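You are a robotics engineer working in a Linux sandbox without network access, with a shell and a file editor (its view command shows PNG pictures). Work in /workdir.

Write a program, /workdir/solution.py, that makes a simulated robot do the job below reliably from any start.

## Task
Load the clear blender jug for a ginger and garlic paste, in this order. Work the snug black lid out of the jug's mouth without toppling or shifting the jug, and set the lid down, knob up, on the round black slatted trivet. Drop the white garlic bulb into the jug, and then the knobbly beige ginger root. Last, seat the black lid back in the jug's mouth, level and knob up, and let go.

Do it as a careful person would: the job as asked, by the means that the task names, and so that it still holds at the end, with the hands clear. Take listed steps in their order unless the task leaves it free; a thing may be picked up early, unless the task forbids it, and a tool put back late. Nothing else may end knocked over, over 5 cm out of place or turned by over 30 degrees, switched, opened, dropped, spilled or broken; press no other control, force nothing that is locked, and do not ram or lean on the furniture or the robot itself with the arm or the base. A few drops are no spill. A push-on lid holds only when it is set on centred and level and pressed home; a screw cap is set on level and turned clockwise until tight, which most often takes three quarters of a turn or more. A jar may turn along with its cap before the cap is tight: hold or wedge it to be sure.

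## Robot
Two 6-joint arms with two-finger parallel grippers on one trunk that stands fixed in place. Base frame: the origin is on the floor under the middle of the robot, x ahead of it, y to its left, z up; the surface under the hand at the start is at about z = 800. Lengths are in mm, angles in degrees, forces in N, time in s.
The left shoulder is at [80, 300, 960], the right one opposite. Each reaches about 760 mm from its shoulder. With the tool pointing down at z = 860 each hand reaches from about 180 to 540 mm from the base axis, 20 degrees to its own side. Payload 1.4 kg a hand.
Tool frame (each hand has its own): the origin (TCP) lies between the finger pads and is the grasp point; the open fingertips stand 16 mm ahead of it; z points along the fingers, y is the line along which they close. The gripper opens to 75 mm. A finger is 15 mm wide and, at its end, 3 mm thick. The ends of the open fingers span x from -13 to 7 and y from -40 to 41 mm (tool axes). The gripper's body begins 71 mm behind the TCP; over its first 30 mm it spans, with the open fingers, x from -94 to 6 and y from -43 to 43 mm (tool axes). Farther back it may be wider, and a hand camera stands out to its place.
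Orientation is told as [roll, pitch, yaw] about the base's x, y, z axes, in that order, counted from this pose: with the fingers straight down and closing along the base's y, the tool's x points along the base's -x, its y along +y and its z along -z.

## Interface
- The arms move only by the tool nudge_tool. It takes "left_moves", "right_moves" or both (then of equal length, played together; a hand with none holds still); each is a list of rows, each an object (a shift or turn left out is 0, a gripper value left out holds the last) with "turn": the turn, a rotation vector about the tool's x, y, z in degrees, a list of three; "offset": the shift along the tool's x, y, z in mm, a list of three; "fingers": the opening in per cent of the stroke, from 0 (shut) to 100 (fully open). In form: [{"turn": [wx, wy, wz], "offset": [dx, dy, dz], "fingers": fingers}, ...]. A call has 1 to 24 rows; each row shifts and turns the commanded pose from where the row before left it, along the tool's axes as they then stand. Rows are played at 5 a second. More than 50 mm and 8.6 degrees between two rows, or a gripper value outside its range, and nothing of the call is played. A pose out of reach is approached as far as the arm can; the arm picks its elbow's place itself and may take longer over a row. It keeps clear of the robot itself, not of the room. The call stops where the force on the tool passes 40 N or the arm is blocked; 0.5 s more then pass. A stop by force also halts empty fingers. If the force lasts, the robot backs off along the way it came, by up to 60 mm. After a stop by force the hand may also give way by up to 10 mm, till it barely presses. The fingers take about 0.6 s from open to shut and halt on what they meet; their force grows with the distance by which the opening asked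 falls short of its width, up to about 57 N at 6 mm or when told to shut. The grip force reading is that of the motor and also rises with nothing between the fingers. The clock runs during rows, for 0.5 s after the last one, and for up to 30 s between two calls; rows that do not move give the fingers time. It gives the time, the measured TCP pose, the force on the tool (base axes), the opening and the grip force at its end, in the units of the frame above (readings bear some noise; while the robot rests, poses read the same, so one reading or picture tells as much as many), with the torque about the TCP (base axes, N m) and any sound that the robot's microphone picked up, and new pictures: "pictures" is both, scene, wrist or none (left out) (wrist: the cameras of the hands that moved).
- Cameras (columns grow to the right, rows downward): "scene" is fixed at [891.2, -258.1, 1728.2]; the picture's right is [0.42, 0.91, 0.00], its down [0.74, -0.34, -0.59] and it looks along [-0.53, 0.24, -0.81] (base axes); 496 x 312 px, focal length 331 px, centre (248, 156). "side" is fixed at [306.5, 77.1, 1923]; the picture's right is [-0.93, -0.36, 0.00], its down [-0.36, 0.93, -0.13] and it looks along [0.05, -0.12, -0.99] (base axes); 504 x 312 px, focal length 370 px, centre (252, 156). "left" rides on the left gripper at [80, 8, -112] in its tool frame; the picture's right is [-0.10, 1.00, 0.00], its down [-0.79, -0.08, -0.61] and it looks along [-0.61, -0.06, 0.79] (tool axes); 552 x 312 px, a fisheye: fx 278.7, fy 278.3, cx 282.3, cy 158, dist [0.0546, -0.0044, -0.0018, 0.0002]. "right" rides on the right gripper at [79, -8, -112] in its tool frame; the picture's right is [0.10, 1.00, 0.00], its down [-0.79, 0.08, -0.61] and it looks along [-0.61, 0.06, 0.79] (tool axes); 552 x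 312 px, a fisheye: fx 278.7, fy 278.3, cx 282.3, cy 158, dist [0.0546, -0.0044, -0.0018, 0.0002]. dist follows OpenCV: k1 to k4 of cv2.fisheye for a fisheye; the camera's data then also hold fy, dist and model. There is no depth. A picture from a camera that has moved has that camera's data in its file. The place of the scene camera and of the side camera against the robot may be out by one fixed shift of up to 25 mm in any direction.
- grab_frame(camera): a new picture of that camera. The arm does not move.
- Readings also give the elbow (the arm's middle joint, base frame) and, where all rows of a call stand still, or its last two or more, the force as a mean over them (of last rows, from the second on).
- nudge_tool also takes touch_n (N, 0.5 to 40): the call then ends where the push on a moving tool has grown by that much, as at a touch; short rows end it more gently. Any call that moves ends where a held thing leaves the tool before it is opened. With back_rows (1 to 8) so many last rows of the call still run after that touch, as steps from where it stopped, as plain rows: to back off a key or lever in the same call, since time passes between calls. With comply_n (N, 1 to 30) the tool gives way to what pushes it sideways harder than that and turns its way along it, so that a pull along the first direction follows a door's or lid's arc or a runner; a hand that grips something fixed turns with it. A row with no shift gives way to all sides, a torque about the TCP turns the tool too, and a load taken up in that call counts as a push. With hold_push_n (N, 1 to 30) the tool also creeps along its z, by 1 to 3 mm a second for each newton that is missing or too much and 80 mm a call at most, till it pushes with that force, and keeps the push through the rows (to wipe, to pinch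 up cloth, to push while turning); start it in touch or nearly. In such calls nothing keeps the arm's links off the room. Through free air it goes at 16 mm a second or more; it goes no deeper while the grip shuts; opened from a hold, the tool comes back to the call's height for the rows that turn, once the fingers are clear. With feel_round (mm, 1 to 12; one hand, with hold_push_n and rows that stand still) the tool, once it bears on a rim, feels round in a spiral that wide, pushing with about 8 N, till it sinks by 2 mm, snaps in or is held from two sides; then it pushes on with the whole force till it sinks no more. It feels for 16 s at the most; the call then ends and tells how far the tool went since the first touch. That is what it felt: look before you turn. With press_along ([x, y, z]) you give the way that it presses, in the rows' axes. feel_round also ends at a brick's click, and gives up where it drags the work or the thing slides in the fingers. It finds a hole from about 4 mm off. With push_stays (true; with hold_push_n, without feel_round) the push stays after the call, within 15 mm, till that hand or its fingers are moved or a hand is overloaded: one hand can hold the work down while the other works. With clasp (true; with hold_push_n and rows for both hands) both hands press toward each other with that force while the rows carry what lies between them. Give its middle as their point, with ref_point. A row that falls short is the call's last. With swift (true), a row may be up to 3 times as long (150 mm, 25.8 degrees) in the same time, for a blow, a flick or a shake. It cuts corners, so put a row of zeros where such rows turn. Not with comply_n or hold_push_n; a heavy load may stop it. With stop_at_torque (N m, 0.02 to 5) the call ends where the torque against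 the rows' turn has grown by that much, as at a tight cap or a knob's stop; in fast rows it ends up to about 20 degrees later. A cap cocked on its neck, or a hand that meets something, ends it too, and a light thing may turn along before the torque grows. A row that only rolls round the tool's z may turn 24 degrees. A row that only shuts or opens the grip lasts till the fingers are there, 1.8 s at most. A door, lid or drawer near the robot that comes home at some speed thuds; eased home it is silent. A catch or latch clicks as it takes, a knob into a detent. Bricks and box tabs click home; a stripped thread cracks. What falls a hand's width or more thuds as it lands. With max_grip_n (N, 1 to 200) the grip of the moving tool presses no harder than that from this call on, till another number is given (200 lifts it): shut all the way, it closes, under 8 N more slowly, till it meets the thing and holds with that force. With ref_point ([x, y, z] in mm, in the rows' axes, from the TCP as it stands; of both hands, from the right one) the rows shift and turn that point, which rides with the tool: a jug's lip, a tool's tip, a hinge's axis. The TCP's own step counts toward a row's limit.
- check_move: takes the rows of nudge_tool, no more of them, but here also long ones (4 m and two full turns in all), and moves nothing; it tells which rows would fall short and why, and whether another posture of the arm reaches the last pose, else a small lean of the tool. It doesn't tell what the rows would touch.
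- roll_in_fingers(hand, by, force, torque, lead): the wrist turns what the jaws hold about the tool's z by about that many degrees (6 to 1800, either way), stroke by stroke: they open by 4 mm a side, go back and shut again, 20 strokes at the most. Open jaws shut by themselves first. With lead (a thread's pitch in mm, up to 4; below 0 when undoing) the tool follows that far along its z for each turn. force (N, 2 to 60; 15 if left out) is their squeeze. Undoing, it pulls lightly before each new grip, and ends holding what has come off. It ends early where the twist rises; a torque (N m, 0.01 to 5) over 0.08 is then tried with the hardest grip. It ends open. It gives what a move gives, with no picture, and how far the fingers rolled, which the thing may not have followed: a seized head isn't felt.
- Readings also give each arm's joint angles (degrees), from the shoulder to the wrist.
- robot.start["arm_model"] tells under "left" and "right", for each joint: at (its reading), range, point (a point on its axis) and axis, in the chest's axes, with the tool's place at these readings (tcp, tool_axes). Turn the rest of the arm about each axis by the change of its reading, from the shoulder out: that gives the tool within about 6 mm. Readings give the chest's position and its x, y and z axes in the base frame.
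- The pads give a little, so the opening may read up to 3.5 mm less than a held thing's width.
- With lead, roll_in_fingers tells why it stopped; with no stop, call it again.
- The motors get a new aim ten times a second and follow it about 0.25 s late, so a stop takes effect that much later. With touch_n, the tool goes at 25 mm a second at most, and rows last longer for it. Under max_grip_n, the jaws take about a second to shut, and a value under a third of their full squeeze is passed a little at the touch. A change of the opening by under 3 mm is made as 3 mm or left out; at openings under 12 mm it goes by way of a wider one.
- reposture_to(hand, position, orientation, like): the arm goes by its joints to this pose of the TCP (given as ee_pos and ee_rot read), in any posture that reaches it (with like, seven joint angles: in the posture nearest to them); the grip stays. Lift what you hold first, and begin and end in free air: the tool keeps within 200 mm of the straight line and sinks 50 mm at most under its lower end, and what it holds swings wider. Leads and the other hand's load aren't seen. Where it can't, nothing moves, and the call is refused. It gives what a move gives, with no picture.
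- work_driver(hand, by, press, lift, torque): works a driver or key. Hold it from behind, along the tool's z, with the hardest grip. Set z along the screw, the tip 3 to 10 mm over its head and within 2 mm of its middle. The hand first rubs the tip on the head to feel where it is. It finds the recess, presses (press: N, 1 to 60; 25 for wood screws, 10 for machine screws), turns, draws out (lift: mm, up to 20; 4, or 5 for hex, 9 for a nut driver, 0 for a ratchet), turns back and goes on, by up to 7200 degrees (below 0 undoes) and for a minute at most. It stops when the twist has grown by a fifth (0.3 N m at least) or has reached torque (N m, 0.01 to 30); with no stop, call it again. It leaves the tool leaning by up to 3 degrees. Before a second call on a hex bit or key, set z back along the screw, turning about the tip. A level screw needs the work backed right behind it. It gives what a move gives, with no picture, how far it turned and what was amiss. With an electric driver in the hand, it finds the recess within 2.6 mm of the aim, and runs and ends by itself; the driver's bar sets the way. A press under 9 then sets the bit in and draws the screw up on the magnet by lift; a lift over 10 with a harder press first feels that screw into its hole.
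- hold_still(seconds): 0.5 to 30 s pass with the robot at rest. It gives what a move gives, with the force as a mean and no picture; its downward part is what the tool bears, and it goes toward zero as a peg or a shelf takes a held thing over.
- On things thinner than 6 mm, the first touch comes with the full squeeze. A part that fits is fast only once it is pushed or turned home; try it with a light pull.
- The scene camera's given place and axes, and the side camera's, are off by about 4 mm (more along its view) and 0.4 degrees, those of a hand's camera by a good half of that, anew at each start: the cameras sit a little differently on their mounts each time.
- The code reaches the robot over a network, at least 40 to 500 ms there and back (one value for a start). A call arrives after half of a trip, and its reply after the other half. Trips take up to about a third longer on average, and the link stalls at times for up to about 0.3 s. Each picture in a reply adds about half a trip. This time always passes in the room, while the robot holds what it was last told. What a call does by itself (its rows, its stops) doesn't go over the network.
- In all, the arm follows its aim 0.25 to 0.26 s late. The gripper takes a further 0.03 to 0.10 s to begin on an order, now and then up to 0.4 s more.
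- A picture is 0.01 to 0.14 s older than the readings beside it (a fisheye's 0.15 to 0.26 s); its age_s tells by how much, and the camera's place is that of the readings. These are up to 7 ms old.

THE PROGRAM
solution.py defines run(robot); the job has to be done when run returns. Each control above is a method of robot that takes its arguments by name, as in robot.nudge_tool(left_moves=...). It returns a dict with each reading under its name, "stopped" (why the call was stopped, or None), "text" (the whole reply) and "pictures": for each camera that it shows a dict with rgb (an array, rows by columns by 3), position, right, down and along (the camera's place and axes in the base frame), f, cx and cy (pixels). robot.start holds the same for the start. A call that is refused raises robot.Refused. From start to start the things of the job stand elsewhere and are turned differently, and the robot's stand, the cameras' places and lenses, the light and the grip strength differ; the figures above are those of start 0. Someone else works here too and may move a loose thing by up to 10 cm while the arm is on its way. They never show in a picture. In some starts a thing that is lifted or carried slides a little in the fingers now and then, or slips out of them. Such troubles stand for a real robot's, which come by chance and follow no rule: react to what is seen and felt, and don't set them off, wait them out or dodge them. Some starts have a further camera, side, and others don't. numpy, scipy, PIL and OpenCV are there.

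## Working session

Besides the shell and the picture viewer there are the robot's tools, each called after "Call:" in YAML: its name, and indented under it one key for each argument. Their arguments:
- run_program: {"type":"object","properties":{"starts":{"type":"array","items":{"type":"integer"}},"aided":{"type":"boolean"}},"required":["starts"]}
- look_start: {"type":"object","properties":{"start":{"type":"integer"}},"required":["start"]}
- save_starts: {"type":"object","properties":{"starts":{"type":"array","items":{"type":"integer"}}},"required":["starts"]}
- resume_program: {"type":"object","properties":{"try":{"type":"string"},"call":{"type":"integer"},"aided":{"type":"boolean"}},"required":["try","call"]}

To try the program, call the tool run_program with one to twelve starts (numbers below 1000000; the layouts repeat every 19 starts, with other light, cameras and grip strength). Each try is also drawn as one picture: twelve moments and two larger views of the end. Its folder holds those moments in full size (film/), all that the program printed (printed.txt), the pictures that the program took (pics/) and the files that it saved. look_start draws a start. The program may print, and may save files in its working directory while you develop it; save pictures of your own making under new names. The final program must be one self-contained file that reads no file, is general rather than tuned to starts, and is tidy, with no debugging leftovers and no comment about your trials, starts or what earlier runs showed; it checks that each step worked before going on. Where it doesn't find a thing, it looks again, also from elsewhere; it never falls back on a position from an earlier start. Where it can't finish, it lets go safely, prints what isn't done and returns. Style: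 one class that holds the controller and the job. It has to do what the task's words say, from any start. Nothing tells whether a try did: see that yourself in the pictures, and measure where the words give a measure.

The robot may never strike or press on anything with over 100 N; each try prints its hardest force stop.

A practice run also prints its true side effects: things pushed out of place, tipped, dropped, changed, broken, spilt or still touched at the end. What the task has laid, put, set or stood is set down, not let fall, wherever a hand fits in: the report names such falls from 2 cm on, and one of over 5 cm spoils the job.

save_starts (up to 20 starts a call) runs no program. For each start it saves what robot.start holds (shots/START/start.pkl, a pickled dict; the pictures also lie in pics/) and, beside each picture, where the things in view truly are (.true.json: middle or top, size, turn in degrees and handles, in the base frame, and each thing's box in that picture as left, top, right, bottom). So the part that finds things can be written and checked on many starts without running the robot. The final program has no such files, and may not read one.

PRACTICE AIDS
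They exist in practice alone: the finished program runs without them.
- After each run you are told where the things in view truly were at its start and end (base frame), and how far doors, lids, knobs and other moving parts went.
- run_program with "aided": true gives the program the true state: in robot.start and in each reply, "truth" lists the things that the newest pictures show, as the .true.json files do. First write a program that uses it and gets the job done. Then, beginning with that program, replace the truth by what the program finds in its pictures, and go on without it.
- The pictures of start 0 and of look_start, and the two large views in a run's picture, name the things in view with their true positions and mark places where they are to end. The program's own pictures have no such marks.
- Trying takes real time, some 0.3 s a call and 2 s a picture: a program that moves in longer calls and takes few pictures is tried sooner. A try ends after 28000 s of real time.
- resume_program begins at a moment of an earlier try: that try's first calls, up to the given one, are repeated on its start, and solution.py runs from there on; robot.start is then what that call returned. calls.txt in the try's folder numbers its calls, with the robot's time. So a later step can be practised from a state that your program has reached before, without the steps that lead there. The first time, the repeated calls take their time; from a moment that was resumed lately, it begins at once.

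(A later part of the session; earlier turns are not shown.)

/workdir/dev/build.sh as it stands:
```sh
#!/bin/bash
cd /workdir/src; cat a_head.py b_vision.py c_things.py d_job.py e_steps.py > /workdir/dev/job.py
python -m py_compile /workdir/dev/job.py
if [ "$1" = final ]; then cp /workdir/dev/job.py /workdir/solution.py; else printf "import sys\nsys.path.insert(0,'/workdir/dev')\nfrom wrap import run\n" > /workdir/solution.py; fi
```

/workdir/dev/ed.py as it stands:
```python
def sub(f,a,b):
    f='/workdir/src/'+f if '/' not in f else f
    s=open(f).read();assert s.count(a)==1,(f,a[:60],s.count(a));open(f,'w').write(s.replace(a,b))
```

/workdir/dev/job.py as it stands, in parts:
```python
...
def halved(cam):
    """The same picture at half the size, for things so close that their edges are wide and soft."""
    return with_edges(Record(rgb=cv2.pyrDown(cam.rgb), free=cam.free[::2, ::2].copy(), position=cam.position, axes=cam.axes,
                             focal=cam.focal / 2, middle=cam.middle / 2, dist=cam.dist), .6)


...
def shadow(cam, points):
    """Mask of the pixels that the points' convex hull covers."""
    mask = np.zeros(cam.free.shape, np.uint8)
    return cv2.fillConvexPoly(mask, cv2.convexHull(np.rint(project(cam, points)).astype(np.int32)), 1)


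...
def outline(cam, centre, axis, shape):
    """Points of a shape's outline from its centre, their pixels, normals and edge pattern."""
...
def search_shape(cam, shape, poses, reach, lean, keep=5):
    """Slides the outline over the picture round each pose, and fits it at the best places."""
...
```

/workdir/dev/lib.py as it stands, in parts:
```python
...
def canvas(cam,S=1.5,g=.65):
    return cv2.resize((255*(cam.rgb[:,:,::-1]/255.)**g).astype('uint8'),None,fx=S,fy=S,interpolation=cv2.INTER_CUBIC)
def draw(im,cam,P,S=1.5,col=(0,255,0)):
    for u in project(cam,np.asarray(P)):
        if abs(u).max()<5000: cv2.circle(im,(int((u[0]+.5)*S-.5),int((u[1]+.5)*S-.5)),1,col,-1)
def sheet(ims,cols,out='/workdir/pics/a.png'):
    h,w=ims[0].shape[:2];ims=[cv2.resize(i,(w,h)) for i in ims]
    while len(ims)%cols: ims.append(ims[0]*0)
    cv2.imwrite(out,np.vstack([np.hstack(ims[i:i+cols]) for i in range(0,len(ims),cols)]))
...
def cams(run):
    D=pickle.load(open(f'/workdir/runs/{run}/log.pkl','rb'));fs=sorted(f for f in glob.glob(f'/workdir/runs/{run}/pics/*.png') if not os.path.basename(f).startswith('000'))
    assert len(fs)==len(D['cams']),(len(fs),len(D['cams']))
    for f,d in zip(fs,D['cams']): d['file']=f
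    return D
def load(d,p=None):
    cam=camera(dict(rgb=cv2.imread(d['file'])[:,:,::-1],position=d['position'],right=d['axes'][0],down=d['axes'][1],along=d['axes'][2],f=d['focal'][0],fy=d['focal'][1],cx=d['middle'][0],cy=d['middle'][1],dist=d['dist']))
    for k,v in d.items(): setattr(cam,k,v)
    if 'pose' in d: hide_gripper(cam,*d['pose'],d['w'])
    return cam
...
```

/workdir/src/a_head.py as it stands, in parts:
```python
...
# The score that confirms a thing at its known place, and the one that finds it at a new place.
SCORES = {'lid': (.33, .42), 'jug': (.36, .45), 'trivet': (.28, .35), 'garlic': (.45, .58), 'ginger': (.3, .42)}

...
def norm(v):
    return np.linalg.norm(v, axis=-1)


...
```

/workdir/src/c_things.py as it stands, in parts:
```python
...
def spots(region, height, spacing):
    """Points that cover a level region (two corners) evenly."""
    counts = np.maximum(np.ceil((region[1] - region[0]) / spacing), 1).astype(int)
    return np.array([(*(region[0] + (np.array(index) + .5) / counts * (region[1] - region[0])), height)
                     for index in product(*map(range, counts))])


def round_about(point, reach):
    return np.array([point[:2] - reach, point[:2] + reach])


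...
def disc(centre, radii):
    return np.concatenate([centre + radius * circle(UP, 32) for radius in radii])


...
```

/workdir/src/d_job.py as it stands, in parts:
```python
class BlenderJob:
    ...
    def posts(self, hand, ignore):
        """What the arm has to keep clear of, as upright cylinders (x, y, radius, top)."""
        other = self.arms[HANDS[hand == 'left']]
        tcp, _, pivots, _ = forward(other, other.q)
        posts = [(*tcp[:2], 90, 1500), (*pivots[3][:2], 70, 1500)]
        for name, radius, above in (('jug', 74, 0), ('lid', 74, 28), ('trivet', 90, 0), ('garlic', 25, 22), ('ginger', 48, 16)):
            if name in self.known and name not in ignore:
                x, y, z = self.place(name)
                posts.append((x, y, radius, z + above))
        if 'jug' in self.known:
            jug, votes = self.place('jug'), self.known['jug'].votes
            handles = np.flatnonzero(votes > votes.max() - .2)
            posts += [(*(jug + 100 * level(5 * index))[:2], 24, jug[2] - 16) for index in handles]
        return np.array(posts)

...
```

```bash
cd /workdir; grep -h "see trivet" runs/01[0-7]*/log.txt | awk '{$1="";$2="";print}' | cut -c1-150 | sort -k3,3 -k5,5n | head -150
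```

```text
  see trivet left sc 0.02 d 294 raw-true [-111. -425.9 -0.6] lean 0.2 REJECTED
  see trivet left sc 0.02 d 342 raw-true [-105.7 -425.9 2.2] lean 1.3 REJECTED
  see trivet left sc 0.02 d 342 raw-true [-105.7 -425.9 2.2] lean 1.3 REJECTED
  see trivet left sc 0.03 d 346 raw-true [-117. -420.9 -15.1] lean 0.5 REJECTED
  see trivet left sc 0.04 d 292 raw-true [-109.9 -423.7 -0.2] lean 1.2 REJECTED
  see trivet left sc 0.09 d 297 raw-true [-0.5 5.9 0.2] lean 1.2 REJECTED
  see trivet left sc 0.09 d 297 raw-true [-0.5 5.9 0.2] lean 1.2 REJECTED
  see trivet left sc 0.09 d 297 raw-true [-0.5 5.9 0.2] lean 1.2 REJECTED
  see trivet left sc 0.09 d 297 raw-true [-0.5 5.9 0.2] lean 1.2 REJECTED
  see trivet left sc 0.10 d 295 raw-true [-0.8 4.5 -0.4] lean 1.9 REJECTED
  see trivet left sc 0.10 d 295 raw-true [-0.8 4.5 -0.4] lean 1.9 REJECTED
  see trivet left sc 0.10 d 295 raw-true [-0.8 4.5 -0.4] lean 1.9 REJECTED
  see trivet left sc 0.10 d 295 raw-true [-0.8 4.5 -0.4] lean 1.9 REJECTED
  see trivet left sc 0.10 d 296 raw-true [-0.4 4.6 -0.8] lean 1.8 REJECTED
  see trivet left sc 0.10 d 296 raw-true [-0.4 4.6 -0.8] lean 1.8 REJECTED
  see trivet left sc 0.10 d 296 raw-true [-0.4 4.6 -0.8] lean 1.8 REJECTED
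  see trivet left sc 0.10 d 296 raw-true [-0.4 4.6 -0.8] lean 1.8 REJECTED
  see trivet left sc 0.10 d 298 raw-true [-0.4 4.6 -0. ] lean 1.5 REJECTED
  see trivet left sc 0.10 d 298 raw-true [-0.4 4.6 -0. ] lean 1.5 REJECTED
  see trivet left sc 0.10 d 298 raw-true [-0.4 4.6 -0. ] lean 1.5 REJECTED
  see trivet left sc 0.10 d 298 raw-true [-0.4 4.6 -0. ] lean 1.5 REJECTED
  see trivet left sc 0.11 d 399 raw-true [ -32.7 -481.1 18.6] lean 2.0 REJECTED
  see trivet left sc 0.11 d 399 raw-true [ -32.7 -481.1 18.6] lean 2.0 REJECTED
  see trivet left sc 0.16 d 421 raw-true [ -14.1 -493.8 8.7] lean 1.6 REJECTED
  see trivet left sc 0.16 d 421 raw-true [ -14.1 -493.8 8.7] lean 1.6 REJECTED
  see trivet left sc 0.22 d 392 raw-true [ -5.3 -502.6 46.1] lean 1.7 REJECTED
  see trivet left sc 0.22 d 392 raw-true [ -5.3 -502.6 46.1] lean 1.7 REJECTED
  see trivet left sc 0.27 d 422 raw-true [ 4.5 -530.3 39.5] lean 3.7 REJECTED
  see trivet left sc 0.27 d 422 raw-true [ 4.5 -530.3 39.5] lean 3.7 REJECTED
  see trivet left sc 0.52 d 302 raw-true [ 1.4 0.7 -3.7] lean 1.1 est-true [-0.5 1.2 -0.2] NEW
  see trivet left sc 0.53 d 307 raw-true [-6.2 4.7 -4. ] lean 0.9 est-true [-8.6 5.1 -0.2] NEW
  see trivet left sc 0.54 d 295 raw-true [-9.9 3. 0.5] lean 0.7 est-true [-9.9 2.8 -0. ]
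  see trivet left sc 0.54 d 300 raw-true [-6.5 7.4 -2.2] lean 1.0 est-true [-8.3 6.7 -0.2]
  see trivet left sc 0.54 d 307 raw-true [-5.5 4.9 -4.4] lean 0.9 est-true [-8. 5.4 -0.2] NEW
  see trivet left sc 0.54 d 307 raw-true [-5.9 4.8 -3.4] lean 0.9 est-true [-8. 5.1 -0.1] NEW
  see trivet left sc 0.55 d 300 raw-true [ 5.1 -1.9 -1.6] lean 0.4 est-true [ 4.6 -1.8 -0.1] NEW
  see trivet left sc 0.56 d 297 raw-true [ 5.3 -1.3 -0.9] lean 0.8 est-true [ 4.6 -1.4 -0.1]
  see trivet left sc 0.57 d 302 raw-true [11.8 4.2 -0.2] lean 0.5 est-true [11.3 3.9 -0. ]
  see trivet left sc 0.57 d 303 raw-true [12.1 4.2 -0.3] lean 0.4 est-true [11.6 3.8 -0.1]
  see trivet left sc 0.58 d 306 raw-true [10. 3.6 0.6] lean 0.4 est-true [10.2 3.4 0. ] NEW
  see trivet left sc 0.58 d 306 raw-true [11. 4.1 -0.2] lean 0.5 est-true [10.9 3.9 -0. ] NEW
  see trivet left sc 0.59 d 294 raw-true [ 1. 7.8 -1.3] lean 1.4 est-true [ 0.9 7.7 -0.1]
  see trivet left sc 0.59 d 296 raw-true [ 0.5 8.4 -2.8] lean 1.8 est-true [ 0.2 8.2 -0.1] NEW
  see trivet left sc 0.59 d 307 raw-true [11.5 3.6 -1. ] lean 0.3 est-true [11.2 3.6 -0. ] NEW
  see trivet left sc 0.60 d 294 raw-true [-2.7 9. 0.1] lean 1.4 est-true [-2. 8.7 0. ] NEW
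  see trivet left sc 0.60 d 295 raw-true [-2.9 11.7 1.7] lean 1.5 est-true [-1.9 9.9 0.1]
  see trivet left sc 0.60 d 300 raw-true [ 3.5 1.5 -2.2] lean 1.1 est-true [ 1.6 1.2 -0.2]
  see trivet left sc 0.61 d 298 raw-true [ 4.2 6.3 -1.6] lean 1.0 est-true [ 3.9 4.8 -0.2]
  see trivet left sc 0.61 d 299 raw-true [ 9.3 -6.6 1.2] lean 1.9 est-true [10.1 -7.1 0.1]
  see trivet left sc 0.61 d 300 raw-true [ 4.4 3.7 -3.4] lean 1.3 est-true [ 3.7 3.5 -0.1] NEW
  see trivet left sc 0.61 d 303 raw-true [ 5.9 3.9 -0.9] lean 1.5 est-true [ 6.3 3.6 -0.1]
  see trivet left sc 0.61 d 307 raw-true [ 7.8 -6.7 0.1] lean 2.0 est-true [ 9.1 -7.2 0. ] NEW
  see trivet left sc 0.62 d 299 raw-true [ 3.2 5.2 -2.4] lean 1.4 est-true [ 2.8 4.9 -0.1] NEW
  see trivet left sc 0.62 d 300 raw-true [-1.9 3.3 -1.8] lean 1.6 est-true [-1.5 2.8 -0.1] NEW
  see trivet left sc 0.62 d 302 raw-true [ 2.7 10.8 -2.5] lean 1.5 est-true [ 1.7 10.2 -0.3]
  see trivet left sc 0.62 d 303 raw-true [ 4.8 4. -2.1] lean 1.7 est-true [ 5.3 3.8 -0.1] NEW
  see trivet left sc 0.62 d 303 raw-true [-0.6 3.9 0.2] lean 1.4 est-true [-0.5 2.9 -0. ]
  see trivet left sc 0.62 d 307 raw-true [ 3.1 10.9 -5.7] lean 1.7 est-true [ 1.2 10.5 -0.2] NEW
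  see trivet left sc 0.63 d 292 raw-true [-10. 3.3 -0.4] lean 1.0 est-true [-10. 3. -0.] NEW
  see trivet left sc 0.63 d 303 raw-true [ 2.7 10.6 -2.7] lean 1.4 est-true [ 1.7 9.9 -0.3]
  see trivet left sc 0.63 d 303 raw-true [13. -1.5 -0. ] lean 1.8 est-true [14.1 -1.7 0. ] NEW
  see trivet left sc 0.63 d 305 raw-true [-0.3 5.2 -2.2] lean 1.5 est-true [-0.3 4.8 -0.1] NEW
  see trivet left sc 0.63 d 307 raw-true [ 2.8 10.5 -5.4] lean 1.8 est-true [ 1.2 10. -0.2] NEW
  see trivet left sc 0.64 d 299 raw-true [-1.8 4.5 -0.7] lean 1.6 est-true [-1.1 4. -0. ] NEW
  see trivet left sc 0.65 d 294 raw-true [ 6.4 -1. 4.7] lean 2.1 est-true [ 9.1 -1.6 0.2] NEW
  see trivet left sc 0.65 d 296 raw-true [ 7.9 -1. -0.1] lean 1.9 est-true [ 8.7 -2.6 0. ]
  see trivet left sc 0.65 d 298 raw-true [ 6.3 -2.9 -0.5] lean 2.0 est-true [ 7.2 -3.5 -0. ] NEW
  see trivet left sc 0.65 d 306 raw-true [-1. 10.7 -6.3] lean 0.7 est-true [-3.1 10.8 -0.3] NEW
  see trivet left sc 0.66 d 293 raw-true [3.2 0.1 5.4] lean 2.5 est-true [ 6.4 -0.5 0.2] NEW
  see trivet left sc 0.66 d 293 raw-true [4.7 2.3 2.1] lean 2.5 est-true [7.2 0.3 0.3]
  see trivet left sc 0.66 d 295 raw-true [ 7.6 -0.8 -0. ] lean 1.8 est-true [ 8.3 -2.7 -0. ]
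  see trivet left sc 0.66 d 295 raw-true [7.5 1.6 2.1] lean 2.1 est-true [ 9.7 -0.4 0.2]
  see trivet left sc 0.66 d 296 raw-true [ 6.4 -2. 0.1] lean 2.2 est-true [ 7.7 -2.8 0. ] NEW
  see trivet left sc 0.66 d 299 raw-true [ 2.7 2.3 -1. ] lean 1.8 est-true [ 3.3 1.9 -0. ] NEW
  see trivet left sc 0.67 d 297 raw-true [ 3.8 6.5 -2.5] lean 1.7 est-true [ 3.1 6.2 -0.1] NEW
  see trivet left sc 0.69 d 297 raw-true [ 3.9 2.7 -0.7] lean 1.6 est-true [ 4.2 1.9 -0. ]
  see trivet right sc 0.02 d 302 raw-true [-111.5 -371.4 -2.5] lean 0.9 REJECTED
  see trivet right sc 0.02 d 302 raw-true [-111.5 -371.4 -2.5] lean 0.9 REJECTED
  see trivet right sc 0.05 d 380 raw-true [ 44.7 -357.7 31.2] lean 0.6 REJECTED
  see trivet right sc 0.05 d 380 raw-true [ 44.7 -357.7 31.2] lean 0.6 REJECTED
  see trivet right sc 0.33 d 451 raw-true [-5.9 -3.8 -8.2] lean 2.0 est-true [-8.3 2.8 -0.3]
  see trivet right sc 0.37 d 384 raw-true [8.3 3.3 2.5] lean 2.0 est-true [ 9.5 -1.9 0.1]
  see trivet right sc 0.39 d 379 raw-true [ 7.1 -0.1 4.9] lean 1.4 est-true [ 9.5 -2.4 0.1]
  see trivet right sc 0.43 d 418 raw-true [13.8 27.9 -9.4] lean 4.5 est-true [ 1.5 7.6 -0.2]
  see trivet right sc 0.45 d 535 raw-true [ 41.9 60.4 -40.2] lean 4.9 REJECTED
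  see trivet scene sc 0.02 d 1107 raw-true [ 13.6 -8. -10.2] lean 0.1 REJECTED
  see trivet scene sc 0.04 d 1104 raw-true [12.6 -8.2 -7. ] lean 0.0 REJECTED
  see trivet scene sc 0.05 d 1046 raw-true [9.9 2.2 2.8] lean 0.0 REJECTED
  see trivet scene sc 0.06 d 1052 raw-true [ 8.9 1. -3.2] lean 0.0 REJECTED
  see trivet scene sc 0.06 d 1052 raw-true [ 8.9 1. -3.2] lean 0.0 REJECTED
  see trivet scene sc 0.06 d 1053 raw-true [-58.3 -12.3 17.3] lean 0.1 REJECTED
  see trivet scene sc 0.06 d 1053 raw-true [-58.3 -12.3 17.3] lean 0.1 REJECTED
  see trivet scene sc 0.08 d 1222 raw-true [58.5 12.9 37.7] lean 0.1 REJECTED
  see trivet scene sc 0.08 d 1222 raw-true [58.5 12.9 37.7] lean 0.1 REJECTED
  see trivet scene sc 0.11 d 1218 raw-true [180.3 -6. -8.7] lean 0.1 REJECTED
  see trivet scene sc 0.11 d 1218 raw-true [180.3 -6. -8.7] lean 0.1 REJECTED
  see trivet scene sc 0.14 d 1011 raw-true [ 3.2 -7.3 -2. ] lean 0.1 REJECTED
  see trivet scene sc 0.16 d 1019 raw-true [-1.7 2.6 -2. ] lean 0.1 REJECTED
  see trivet scene sc 0.17 d 1010 raw-true [ 3.7 -7.3 -1.3] lean 0.1 REJECTED
  see trivet scene sc 0.20 d 1236 raw-true [44.9 30.7 37.6] lean 0.1 REJECTED
  see trivet scene sc 0.20 d 1236 raw-true [44.9 30.7 37.6] lean 0.1 REJECTED
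  see trivet scene sc 0.22 d 965 raw-true [-1.4 -7.4 -7.9] lean 0.1 REJECTED
  see trivet scene sc 0.25 d 960 raw-true [-1.1 -5.3 -2.8] lean 0.0 REJECTED
  see trivet scene sc 0.25 d 960 raw-true [-1.1 -5.3 -2.8] lean 0.0 REJECTED
  see trivet scene sc 0.26 d 1325 raw-true [ 27.9 100.1 -16.3] lean 0.1 REJECTED
  see trivet scene sc 0.26 d 1325 raw-true [ 27.9 100.1 -16.3] lean 0.1 REJECTED
  see trivet scene sc 0.26 d 963 raw-true [ 23.3 1.3 -12.5] lean 0.0 REJECTED
  see trivet scene sc 0.26 d 963 raw-true [ 23.3 1.3 -12.5] lean 0.0 REJECTED
  see trivet scene sc 0.32 d 1166 raw-true [ 3. 8.1 -16.3] lean 0.1 est-true [ 2.3 1.3 -0.3]
  see trivet scene sc 0.34 d 917 raw-true [ 6. 2.7 -0.4] lean 0.1 est-true [ 5.7 4.3 -0.1]
  see trivet scene sc 0.38 d 1012 raw-true [ 1.2 -6.8 -3. ] lean 0.0 est-true [ 7.1 -4.9 0.2]
  see trivet scene sc 0.40 d 1215 raw-true [-1.6 2.1 -0.7] lean 0.1 est-true [ 1.4 4.1 -0. ]
  see trivet scene sc 0.46 d 1241 raw-true [ -4.5 13.9 -18.7] lean 0.3 est-true [-4.4 6.8 -0.1]
  see trivet scene sc 0.48 d 1032 raw-true [-11.2 6. -6.3] lean 0.1 est-true [-8.7 6.3 -0.2]
  see trivet scene sc 0.48 d 1032 raw-true [-11.3 6.1 -6.4] lean 0.1 est-true [-8.5 6.8 -0.3]
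  see trivet scene sc 0.49 d 1489 raw-true [1.3 9.7 1.6] lean 0.2 est-true [ 1.9 7.4 -0.1]
  see trivet scene sc 0.50 d 1253 raw-true [ -1.8 20.4 -12.4] lean 0.2 est-true [ 0.4 10.7 -0.3]
  see trivet scene sc 0.50 d 1253 raw-true [ -2.1 19.8 -12.2] lean 0.2 est-true [ 0.4 10. -0.3]
  see trivet scene sc 0.51 d 1138 raw-true [-5.2 4.8 -6.7] lean 0.1 est-true [-0.7 3.4 -0.2]
  see trivet scene sc 0.51 d 1168 raw-true [-3.1 15.8 1.4] lean 0.1 est-true [-0.5 10.7 0. ]
  see trivet scene sc 0.52 d 1135 raw-true [ 1.9 4.4 -4. ] lean 0.2 est-true [ 8.8 4.9 -0. ]
  see trivet scene sc 0.52 d 1171 raw-true [-7. 18.1 -7.6] lean 0.1 est-true [-5.2 12.2 -0.2]
  see trivet scene sc 0.52 d 983 raw-true [ 5.8 -1.5 5.4] lean 0.1 est-true [ 4.4 -1.4 -0.1]
  see trivet scene sc 0.53 d 1135 raw-true [ 1.9 4. -4.3] lean 0.2 est-true [ 8.9 4.5 -0. ]
  see trivet scene sc 0.53 d 1136 raw-true [ 1.5 3.4 -4.5] lean 0.2 est-true [8.1 4.2 0. ]
  see trivet side sc 0.05 d 1127 raw-true [-1.1 -8.2 0.2] lean 0.0 REJECTED
  see trivet side sc 0.05 d 1127 raw-true [-1.1 -8.2 0.2] lean 0.0 REJECTED
  see trivet side sc 0.10 d 1138 raw-true [-59.2 28.8 -3. ] lean 0.0 REJECTED
  see trivet side sc 0.10 d 1138 raw-true [-59.2 28.8 -3. ] lean 0.0 REJECTED
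  see trivet side sc 0.13 d 1173 raw-true [ 10. 0.3 -13.3] lean 0.1 REJECTED
  see trivet side sc 0.13 d 1173 raw-true [ 10.6 0.3 -14. ] lean 0.1 REJECTED
  see trivet side sc 0.15 d 1258 raw-true [-2.2 5.2 -0.9] lean 0.0 REJECTED
  see trivet side sc 0.15 d 1258 raw-true [-2.2 5.2 -0.9] lean 0.0 REJECTED
  see trivet side sc 0.15 d 1258 raw-true [-2.3 5.1 -0.7] lean 0.0 REJECTED
  see trivet side sc 0.15 d 1258 raw-true [-2.3 5.1 -0.7] lean 0.0 REJECTED
  see trivet side sc 0.17 d 1256 raw-true [-2.5 4.3 1.3] lean 0.1 REJECTED
  see trivet side sc 0.18 d 1257 raw-true [ 5.1 0.9 -0.5] lean 0.0 REJECTED
  see trivet side sc 0.20 d 1507 raw-true [-2.9 -0.4 -7.9] lean 0.0 REJECTED
  see trivet side sc 0.22 d 1259 raw-true [ 7. 1.6 -2. ] lean 0.0 REJECTED
  see trivet side sc 0.22 d 1259 raw-true [ 7. 1.6 -2. ] lean 0.0 REJECTED
  see trivet side sc 0.22 d 1284 raw-true [ 2.6 18.3 -24.2] lean 0.1 REJECTED
  see trivet side sc 0.22 d 1284 raw-true [ 2.6 18.3 -24.2] lean 0.1 REJECTED
  see trivet side sc 0.30 d 1130 raw-true [48.1 -1.4 -5.3] lean 0.0 est-true [30.3 -8. -0.2]
  see trivet side sc 0.42 d 1446 raw-true [21.3 -5.6 3.5] lean 0.0 est-true [13.9 -3.9 0.2]
  see trivet side sc 0.42 d 1453 raw-true [10.3 -4.4 -2.1] lean 0.0 est-true [11.9 -1. 0.2]
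```

```bash
cd /workdir/dev; cat > mv.py <<'E'
import glob,pickle,numpy as np,sys
sys.path.insert(0,'/workdir/dev')
for f in sorted(glob.glob('/workdir/runs/*/log.pkl')):
    try: D=pickle.load(open(f,'rb'))
    except Exception as e: continue
    last={};out=[]
    for c in D.get('cams',[]):
        for n,t in c.get('T',{}).items():
            p=np.array(t['centre'])
            if n in last and np.linalg.norm((p-last[n])[:2])>8 and abs(p[2]-last[n][2])<3 and p[2]<910 and n!='blender lid': out.append(f"{n}@{c.get('n')} {np.linalg.norm((p-last[n])[:2]):.0f}")
            last[n]=p
    if out: print(f.split('/')[-2],out)
E
python mv.py; ls -d /workdir/runs/* | wc -l
```

```text
007_start2 ['chilli@49 38']
008_start2 ['chilli@49 38', 'chilli@114 38', 'jackfruit seed@117 36', 'chilli@117 38', 'jackfruit seed@119 36']
009_start14 ['chilli@84 38', 'chilli@92 38', 'chilli@117 38']
009_start2 ['chilli@53 38', 'jackfruit seed@88 45', 'seed husk@91 31', 'jackfruit seed@98 32', 'chilli@98 38', 'seed husk@103 31', 'jackfruit seed@117 32', 'chilli@117 38', 'jackfruit seed@119 45', 'jackfruit seed@148 45', 'seed husk@151 31', 'jackfruit seed@160 32', 'chilli@160 38', 'seed husk@165 31', 'jackfruit seed@179 32', 'chilli@179 38', 'jackfruit seed@181 45']
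009_start7 ['seed husk@106 31', 'seed husk@108 31', 'seed husk@131 31', 'seed husk@133 31', 'seed husk@148 31', 'seed husk@151 31', 'seed husk@156 31', 'seed husk@158 31', 'seed husk@181 31']
010_start14 ['chilli@60 38', 'chilli@68 38', 'ginger root@103 11']
010_start2 ['chilli@54 38', 'chilli@111 38', 'jackfruit seed@113 36', 'seed husk@113 31', 'jackfruit seed@115 36', 'chilli@115 38']
011_start0 ['seed husk@30 31', 'jackfruit seed@52 32', 'jackfruit seed@54 32', 'jackfruit seed@62 32', 'ginger root@104 87', 'garlic bulb@122 11', 'seed husk@127 31', 'seed husk@129 31', 'jackfruit seed@133 32', 'chilli@133 38', 'jackfruit seed@137 40', 'chilli@137 38', 'jackfruit seed@143 48', 'chilli@143 38']
011_start14 ['chilli@57 38', 'chilli@65 38', 'garlic bulb@106 11', 'chilli@117 38', 'chilli@125 38', 'chilli@127 38', 'chilli@137 38']
011_start18 ['seed husk@30 31', 'jackfruit seed@56 46', 'jackfruit seed@65 46', 'seed husk@93 31', 'chilli@93 38', 'garlic bulb@137 13', 'seed husk@142 31', 'chilli@142 38', 'jackfruit seed@144 23', 'jackfruit seed@146 46', 'jackfruit seed@159 65']
011_start3 ['seed husk@52 31', 'chilli@52 38', 'seed husk@65 31', 'seed husk@95 31', 'potato@95 74', 'seed husk@102 31', 'garlic bulb@109 15', 'seed husk@116 31', 'chilli@116 38', 'seed husk@118 31', 'chilli@118 38', 'seed husk@120 31']
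011_start5 ['seed husk@30 31', 'jackfruit seed@30 48', 'seed husk@32 31', 'ginger root@102 70', 'potato@113 74', 'seed husk@128 31']
011_start9 ['chilli@63 38', 'ginger root@101 9', 'potato@103 74', 'garlic bulb@119 37', 'seed husk@126 31', 'chilli@130 38']
012_start0 ['seed husk@30 31', 'jackfruit seed@50 32', 'jackfruit seed@53 48', 'jackfruit seed@62 48', 'seed husk@118 31', 'seed husk@120 31', 'jackfruit seed@124 32', 'chilli@124 38', 'jackfruit seed@129 31', 'chilli@129 38', 'chilli@135 38']
012_start5 ['seed husk@30 31', 'jackfruit seed@30 48', 'seed husk@115 31', 'seed husk@117 31', 'seed husk@142 31', 'seed husk@144 31']
012_start9 ['chilli@62 38', 'seed husk@92 31', 'ginger root@127 89', 'potato@127 74', 'ginger root@149 29', 'seed husk@175 31', 'chilli@179 38']
013_start10 ['chilli@62 38', 'chilli@114 38']
013_start11 ['jackfruit seed@59 36', 'chilli@64 38', 'garlic bulb@105 16', 'jackfruit seed@116 36', 'chilli@121 38', 'chilli@127 38']
013_start12 ['jackfruit seed@32 22', 'garlic bulb@109 31']
013_start13 ['seed husk@13 31', 'seed husk@30 31', 'jackfruit seed@51 40', 'chilli@53 38', 'chilli@63 38', 'jackfruit seed@109 40', 'jackfruit seed@111 40', 'chilli@113 38', 'chilli@126 38']
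013_start15 ['chilli@138 38', 'seed husk@140 31', 'chilli@140 38']
013_start16 ['chilli@115 38', 'chilli@131 38']
013_start17 ['jackfruit seed@54 23', 'jackfruit seed@60 23', 'chilli@65 38', 'jackfruit seed@70 23', 'chilli@70 38', 'garlic bulb@88 11', 'garlic bulb@147 20', 'seed husk@155 31', 'jackfruit seed@159 23', 'chilli@163 38', 'chilli@169 38']
013_start4 ['chilli@52 38', 'chilli@84 38']
017_start0 ['seed husk@30 31', 'jackfruit seed@50 32', 'jackfruit seed@52 32', 'jackfruit seed@57 31', 'jackfruit seed@62 56', 'ginger root@97 81', 'garlic bulb@113 18', 'seed husk@118 31', 'seed husk@120 31', 'jackfruit seed@124 32', 'chilli@124 38']
017_start1 ['jackfruit seed@56 24', 'jackfruit seed@61 40', 'garlic bulb@102 17', 'jackfruit seed@109 25', 'jackfruit seed@111 25', 'jackfruit seed@113 40', 'jackfruit seed@126 24']
017_start16 ['chilli@57 38', 'chilli@62 38', 'ginger root@103 60', 'chilli@132 38', 'chilli@144 38']
017_start17 ['jackfruit seed@49 23', 'jackfruit seed@56 23', 'chilli@56 38', 'jackfruit seed@61 23', 'potato@88 74', 'seed husk@110 31', 'chilli@114 38']
017_start4 ['chilli@47 38', 'garlic bulb@103 20', 'chilli@108 38', 'chilli@110 38']
017_start6 ['chilli@30 38', 'jackfruit seed@30 48', 'jackfruit seed@47 23', 'jackfruit seed@49 21', 'jackfruit seed@53 21', 'garlic bulb@98 12', 'jackfruit seed@103 23', 'jackfruit seed@107 23']
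017_start8 ['chilli@48 38', 'potato@91 74', 'ginger root@99 97']
45
```

```bash
cd /workdir/dev; cat lib.py; cat h4.py | head -40; grep -n "lid_lies_on\|see lid" ../runs/017_start8/log.txt | tail -22 | cut -c1-170
```

```text
import sys,pickle,glob,json,time,os
for _f in ('a_head','b_vision','c_things'): exec(compile(open(f'/workdir/src/{_f}.py').read(),_f,'exec'))
np.set_printoptions(precision=1,suppress=True,linewidth=200)
def canvas(cam,S=1.5,g=.65):
    return cv2.resize((255*(cam.rgb[:,:,::-1]/255.)**g).astype('uint8'),None,fx=S,fy=S,interpolation=cv2.INTER_CUBIC)
def draw(im,cam,P,S=1.5,col=(0,255,0)):
    for u in project(cam,np.asarray(P)):
        if abs(u).max()<5000: cv2.circle(im,(int((u[0]+.5)*S-.5),int((u[1]+.5)*S-.5)),1,col,-1)
def sheet(ims,cols,out='/workdir/pics/a.png'):
    h,w=ims[0].shape[:2];ims=[cv2.resize(i,(w,h)) for i in ims]
    while len(ims)%cols: ims.append(ims[0]*0)
    cv2.imwrite(out,np.vstack([np.hstack(ims[i:i+cols]) for i in range(0,len(ims),cols)]))
NAMES={'lid':'blender lid','trivet':'trivet','garlic':'garlic bulb','ginger':'ginger root','jug':'blender jug'}
def cams(run):
    D=pickle.load(open(f'/workdir/runs/{run}/log.pkl','rb'));fs=sorted(f for f in glob.glob(f'/workdir/runs/{run}/pics/*.png') if not os.path.basename(f).startswith('000'))
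    assert len(fs)==len(D['cams']),(len(fs),len(D['cams']))
    for f,d in zip(fs,D['cams']): d['file']=f
    return D
def load(d,p=None):
    cam=camera(dict(rgb=cv2.imread(d['file'])[:,:,::-1],position=d['position'],right=d['axes'][0],down=d['axes'][1],along=d['axes'][2],f=d['focal'][0],fy=d['focal'][1],cx=d['middle'][0],cy=d['middle'][1],dist=d['dist']))
    for k,v in d.items(): setattr(cam,k,v)
    if 'pose' in d: hide_gripper(cam,*d['pose'],d['w'])
    return cam
def crop(im,cam,p,half,S,size=330):
    u=(project(cam,np.asarray(p,float))+.5)*S;h=int(half*scale_at(cam,np.asarray(p,float))*S)
    return cv2.resize(cv2.getRectSubPix(im,(2*h,2*h),(float(u[0]),float(u[1]))),(size,size),interpolation=cv2.INTER_AREA)
from lib import *
import re
ims=[]
for run in sys.argv[1:]:
  D=cams(run);H={}
  for l in open(f'/workdir/runs/{run}/log.txt'):
    m=re.match(r' *(\d+) .*held \[(.*?)\] ax \[(.*?)\] sc (\S+)',l)
    if m: H[int(m[1])]=(np.array(m[2].split(),float),unit(np.array(m[3].split(),float)),m[4])
  for d in D['cams']:
    if d['n'] in H and d['source'] in HANDS:
        cam=load(d);p,R=d['pose'];c,a,sc=H[d['n']]
        im=canvas(cam,1.2,.6);draw(im,cam,p+R@c+outline(cam,p+R@c,R@a,SHAPES['held lid'])[0],1.2);cv2.putText(im,'%s %d %s %s'%(run,d['n'],c,sc),(3,360),0,.6,(0,255,255));ims.append(im)
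sheet(ims[int(os.environ.get("F",0)):][:6],2)
16: 16  27.1   see lid left sc 0.67 d 330 raw-true [ -6.3   5.5 -12. ] lean 3.2 est-true [5.3 1.9 0.4] NEW handle -75(149.0) 0.11/0.06 deficit 0.10 n 72
18: 18  30.0   see lid left sc 0.65 d 241 raw-true [7.6 3.3 1.2] lean 1.5 est-true [12.6  4.5  0.5] handle -75(149.0) 0.20/0.12 deficit 0.19 n 72
21: 21  37.2   see lid right sc 0.65 d 322 raw-true [ 1.6 -9.3 -4.3] lean 2.5 est-true [9.7 0.5 0.7] handle -75(149.0) 0.25/0.23 deficit 0.12 n 43
23: 23  39.8   see lid right sc 0.69 d 274 raw-true [10.8 -0.6  0.3] lean 0.8 est-true [10.6  1.   0.7] handle 140(149.0) 0.48/0.27 deficit 0.22 n 1
26: 25  43.6   see lid scene sc 0.73 d 918 raw-true [  2.7   2.8 -12.4] lean 0.1 est-true [9.7 0.9 0.6] handle 140(149.0) 0.50/0.48 deficit 0.20 n 9
28: 26  43.6   see lid side sc 0.57 d 967 raw-true [15.5 -6.8 -8.3] lean 0.0 est-true [10.5 -0.3  0.6] handle 140(149.0) 0.60/0.55 deficit 0.24 n 2
35: 32  52.2   see lid left sc 0.65 d 339 raw-true [ 8.4 -0.5  1.5] lean 0.5 est-true [10.9 -0.7  0.6] handle 140(149.0) 0.64/0.59 deficit 0.25 n 3
38: 34  55.0   see lid left sc 0.60 d 240 raw-true [11.  -0.9  1. ] lean 0.7 est-true [11.3 -1.   0.7] handle 140(149.0) 0.64/0.62 deficit 0.25 n 4
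40: 36  57.6   see lid left sc 0.59 d 199 raw-true [12.   0.   1.1] lean 0.7 est-true [12.  -1.1  0.7] handle 15(149.0) 0.65/0.64 deficit 0.26 n 4
42: 38  60.2   see lid left sc 0.71 d 169 raw-true [13.  -1.   0.8] lean 0.3 est-true [12.4 -1.2  0.7] handle 15(149.0) 0.67/0.64 deficit 0.28 n 4
86: 63  96.8   see lid left sc 0.45 d 203 raw-true [17.3 -9.5  4.5] lean 0.7 est-true [ 15.5 -10.3   0.7] NEW 
87: 63  96.8 lid_lies_on ['left', 'trivet'] -> True lid:[469  379  829.6]/0 jug:[ 449.4   89.1 1005.5]/0
167:123 220.5   see lid left sc 0.42 d 298 raw-true [18.3 -8.9  7.6] lean 0.7 est-true [ 18.2 -10.8   1.3] 
170:125 224.0   see lid left sc 0.43 d 243 raw-true [ 17.3 -10.8   2.6] lean 0.2 est-true [ 17.7 -11.    1.3] 
172:127 226.9   see lid left sc 0.46 d 199 raw-true [ 18.8 -11.5   0.3] lean 0.4 est-true [ 17.8 -11.    1.2] 
174:129 229.5   see lid left sc 0.44 d 170 raw-true [ 16.9 -11.2   1. ] lean 0.6 est-true [ 17.6 -11.1   1.3] 
206:154 268.8   see lid left sc 0.61 d 203 raw-true [  7.1 -12.5   1.1] lean 0.5 est-true [  7.5 -12.7   0.6] NEW handle 75(149.0) 0.05/0.05 deficit 0.05 n 72
207:154 268.8 lid_lies_on ['left', 'jug'] -> True lid:[ 449    91  1004.6]/0 jug:[ 449.4   89.1 1005.5]/0
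```

```bash
cd /workdir/dev; cat > t5.py <<'E'
from lib import *
import re
ims=[]
for run in [os.path.basename(f) for p in sys.argv[1:] for f in sorted(glob.glob('/workdir/runs/'+p+'*'))]:
  try: D=cams(run)
  except Exception as e: continue
  ns=[int(l.split()[0]) for l in open(f'/workdir/runs/{run}/log.txt') if "lid_lies_on" in l and 'trivet' in l and 'True' in l]
  for d in D['cams']:
    if d['n'] in ns and d['source'] in HANDS:
        cam=load(d);s=[x for x in D['sight'] if x['n']==d['n'] and x['name']=='lid'][0]['seen']
        cam.free=cam.free*(1-cv2.dilate(shadow(cam,np.vstack([disc(s.centre,[73]),disc(s.centre+13*UP,[73])])),np.ones((5,5),np.uint8)))
        cam.free=cam.free.astype(np.float32)
        c2=halved(cam)
        shape=[SHAPES['trivet'][0]]
        f=search_shape(c2,shape,[(p,UP) for p in spots(round_about(s.centre,110),s.centre[2]-PLUG,45)],35,1.,keep=8)
        f.sort(key=lambda s:-s.score)
        tt=np.array(d['T']['trivet']['centre'])-np.array(d['T']['blender lid']['centre'])
        print(run,'true',tt[:2],[(round(x.score,2),(x.centre-s.centre+[0,0,PLUG]).round()) for x in f[:4]])
        im=canvas(cam,1,.6);draw(im,cam,f[0].centre+outline(cam,f[0].centre,f[0].axis,shape)[0],1);ims.append(im)
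sheet(ims[:9],3)
E
python t5.py 017 013
```

```text
017_start0 true [ 9. -3.] [(np.float64(0.55), array([31., -8., -1.])), (np.float64(0.55), array([32., -8., -2.])), (np.float64(0.51), array([26., -8.,  3.])), (np.float64(0.37), array([-9.,  6., 28.]))]
017_start1 true [-4. -1.] [(np.float64(0.39), array([-0., -1.,  2.])), (np.float64(0.33), array([  42., -123.,   30.])), (np.float64(0.28), array([-25., -21.,  32.])), (np.float64(0.27), array([ 72., 125.,   8.]))]
017_start16 true [-1. -2.] [(np.float64(0.47), array([ 81., -37., -27.])), (np.float64(0.45), array([ 32., -12.,  -3.])), (np.float64(0.44), array([ 58., -37., -21.])), (np.float64(0.43), array([ 66., -43., -26.]))]
017_start17 true [-4.  0.] [(np.float64(0.35), array([ 59., -59., -35.])), (np.float64(0.34), array([99., 70., 32.])), (np.float64(0.33), array([ 77., 110.,  16.])), (np.float64(0.33), array([ -6., -91.,  26.]))]
017_start4 true [-5. -1.] [(np.float64(0.41), array([85., 49., 39.])), (np.float64(0.4), array([87., 51., 38.])), (np.float64(0.33), array([  31., -102.,   14.])), (np.float64(0.33), array([ 31., -21., -21.]))]
017_start6 true [-9.  0.] [(np.float64(0.43), array([-4.,  1.,  1.])), (np.float64(0.39), array([102.,  43.,  43.])), (np.float64(0.39), array([100.,  35.,  44.])), (np.float64(0.36), array([84., 73., 46.]))]
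017_start7 true [-3. -2.] [(np.float64(0.46), array([ 17., -16.,  -7.])), (np.float64(0.43), array([ 79., 102.,  25.])), (np.float64(0.4), array([ 38., 100.,  27.])), (np.float64(0.3), array([ 40., -43., -29.]))]
017_start8 true [-14.  -2.] [(np.float64(0.39), array([-1.,  6., -5.])), (np.float64(0.37), array([106., -40.,  46.])), (np.float64(0.32), array([103.,  56.,   4.])), (np.float64(0.32), array([ 4., 72., 31.]))]
013_start10 true [ 3. -1.] [(np.float64(0.45), array([26.,  1., -6.])), (np.float64(0.45), array([26.,  1., -6.])), (np.float64(0.45), array([26.,  1., -6.])), (np.float64(0.28), array([35., 72.,  7.]))]
013_start11 true [-3. -2.] [(np.float64(0.42), array([ 30., -23.,   1.])), (np.float64(0.41), array([ 28., -24.,   2.])), (np.float64(0.32), array([ 70., 106.,  17.])), (np.float64(0.31), array([ 72.,  13., -20.]))]
013_start12 true [ 4. -2.] [(np.float64(0.42), array([ 99., -12.,  31.])), (np.float64(0.41), array([ 98., -13.,  31.])), (np.float64(0.4), array([ 97., -15.,  31.])), (np.float64(0.34), array([55., -5., 38.]))]
013_start13 true [-2. -1.] [(np.float64(0.48), array([ 51., -10., -15.])), (np.float64(0.48), array([ 51., -10., -15.])), (np.float64(0.45), array([89., 58., 23.])), (np.float64(0.43), array([92., 20., 20.]))]
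013_start15 true [ 1. -3.] [(np.float64(0.41), array([10., -8., 16.])), (np.float64(0.38), array([ 22., -18., -14.])), (np.float64(0.36), array([ 45., -23., -27.])), (np.float64(0.32), array([ 53.,  15., -25.]))]
013_start16 true [-1. -2.] [(np.float64(0.48), array([ 74., -35., -23.])), (np.float64(0.47), array([ 85., -41., -30.])), (np.float64(0.46), array([ 65., -30., -18.])), (np.float64(0.42), array([ 72.,  15., -18.]))]
013_start17 true [-9. -1.] [(np.float64(0.34), array([ 71., 109.,  17.])), (np.float64(0.34), array([94., 85., 14.])), (np.float64(0.33), array([-13., -88.,  26.])), (np.float64(0.33), array([-49., -69.,  31.]))]
```

View /workdir/pics/a.png

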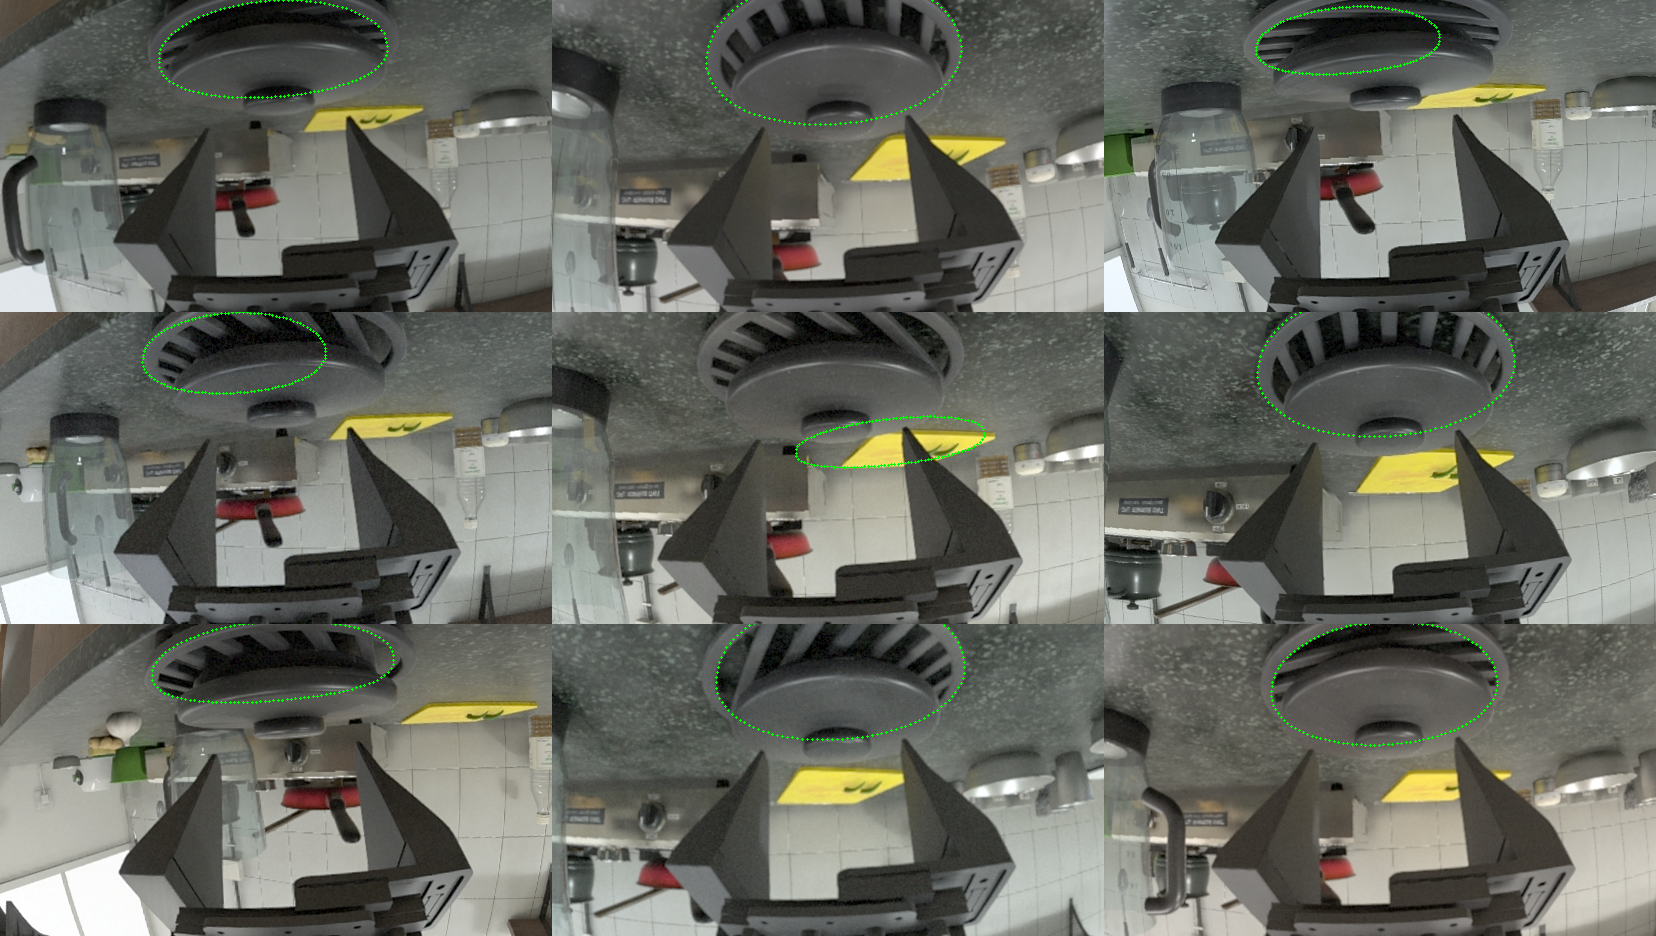

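```bash
cd /workdir/dev; python - <<'E'
from ed import sub
sub('a_head.py',"'trivet': (.28, .35)","'trivet': (.35, .38)")
sub('d_job.py',"votes > votes.max() - .2)","votes > votes.max() - .25)")
E
./build.sh; cat ../solution.py
```

```text
import sys
sys.path.insert(0,'/workdir/dev')
from wrap import run
```

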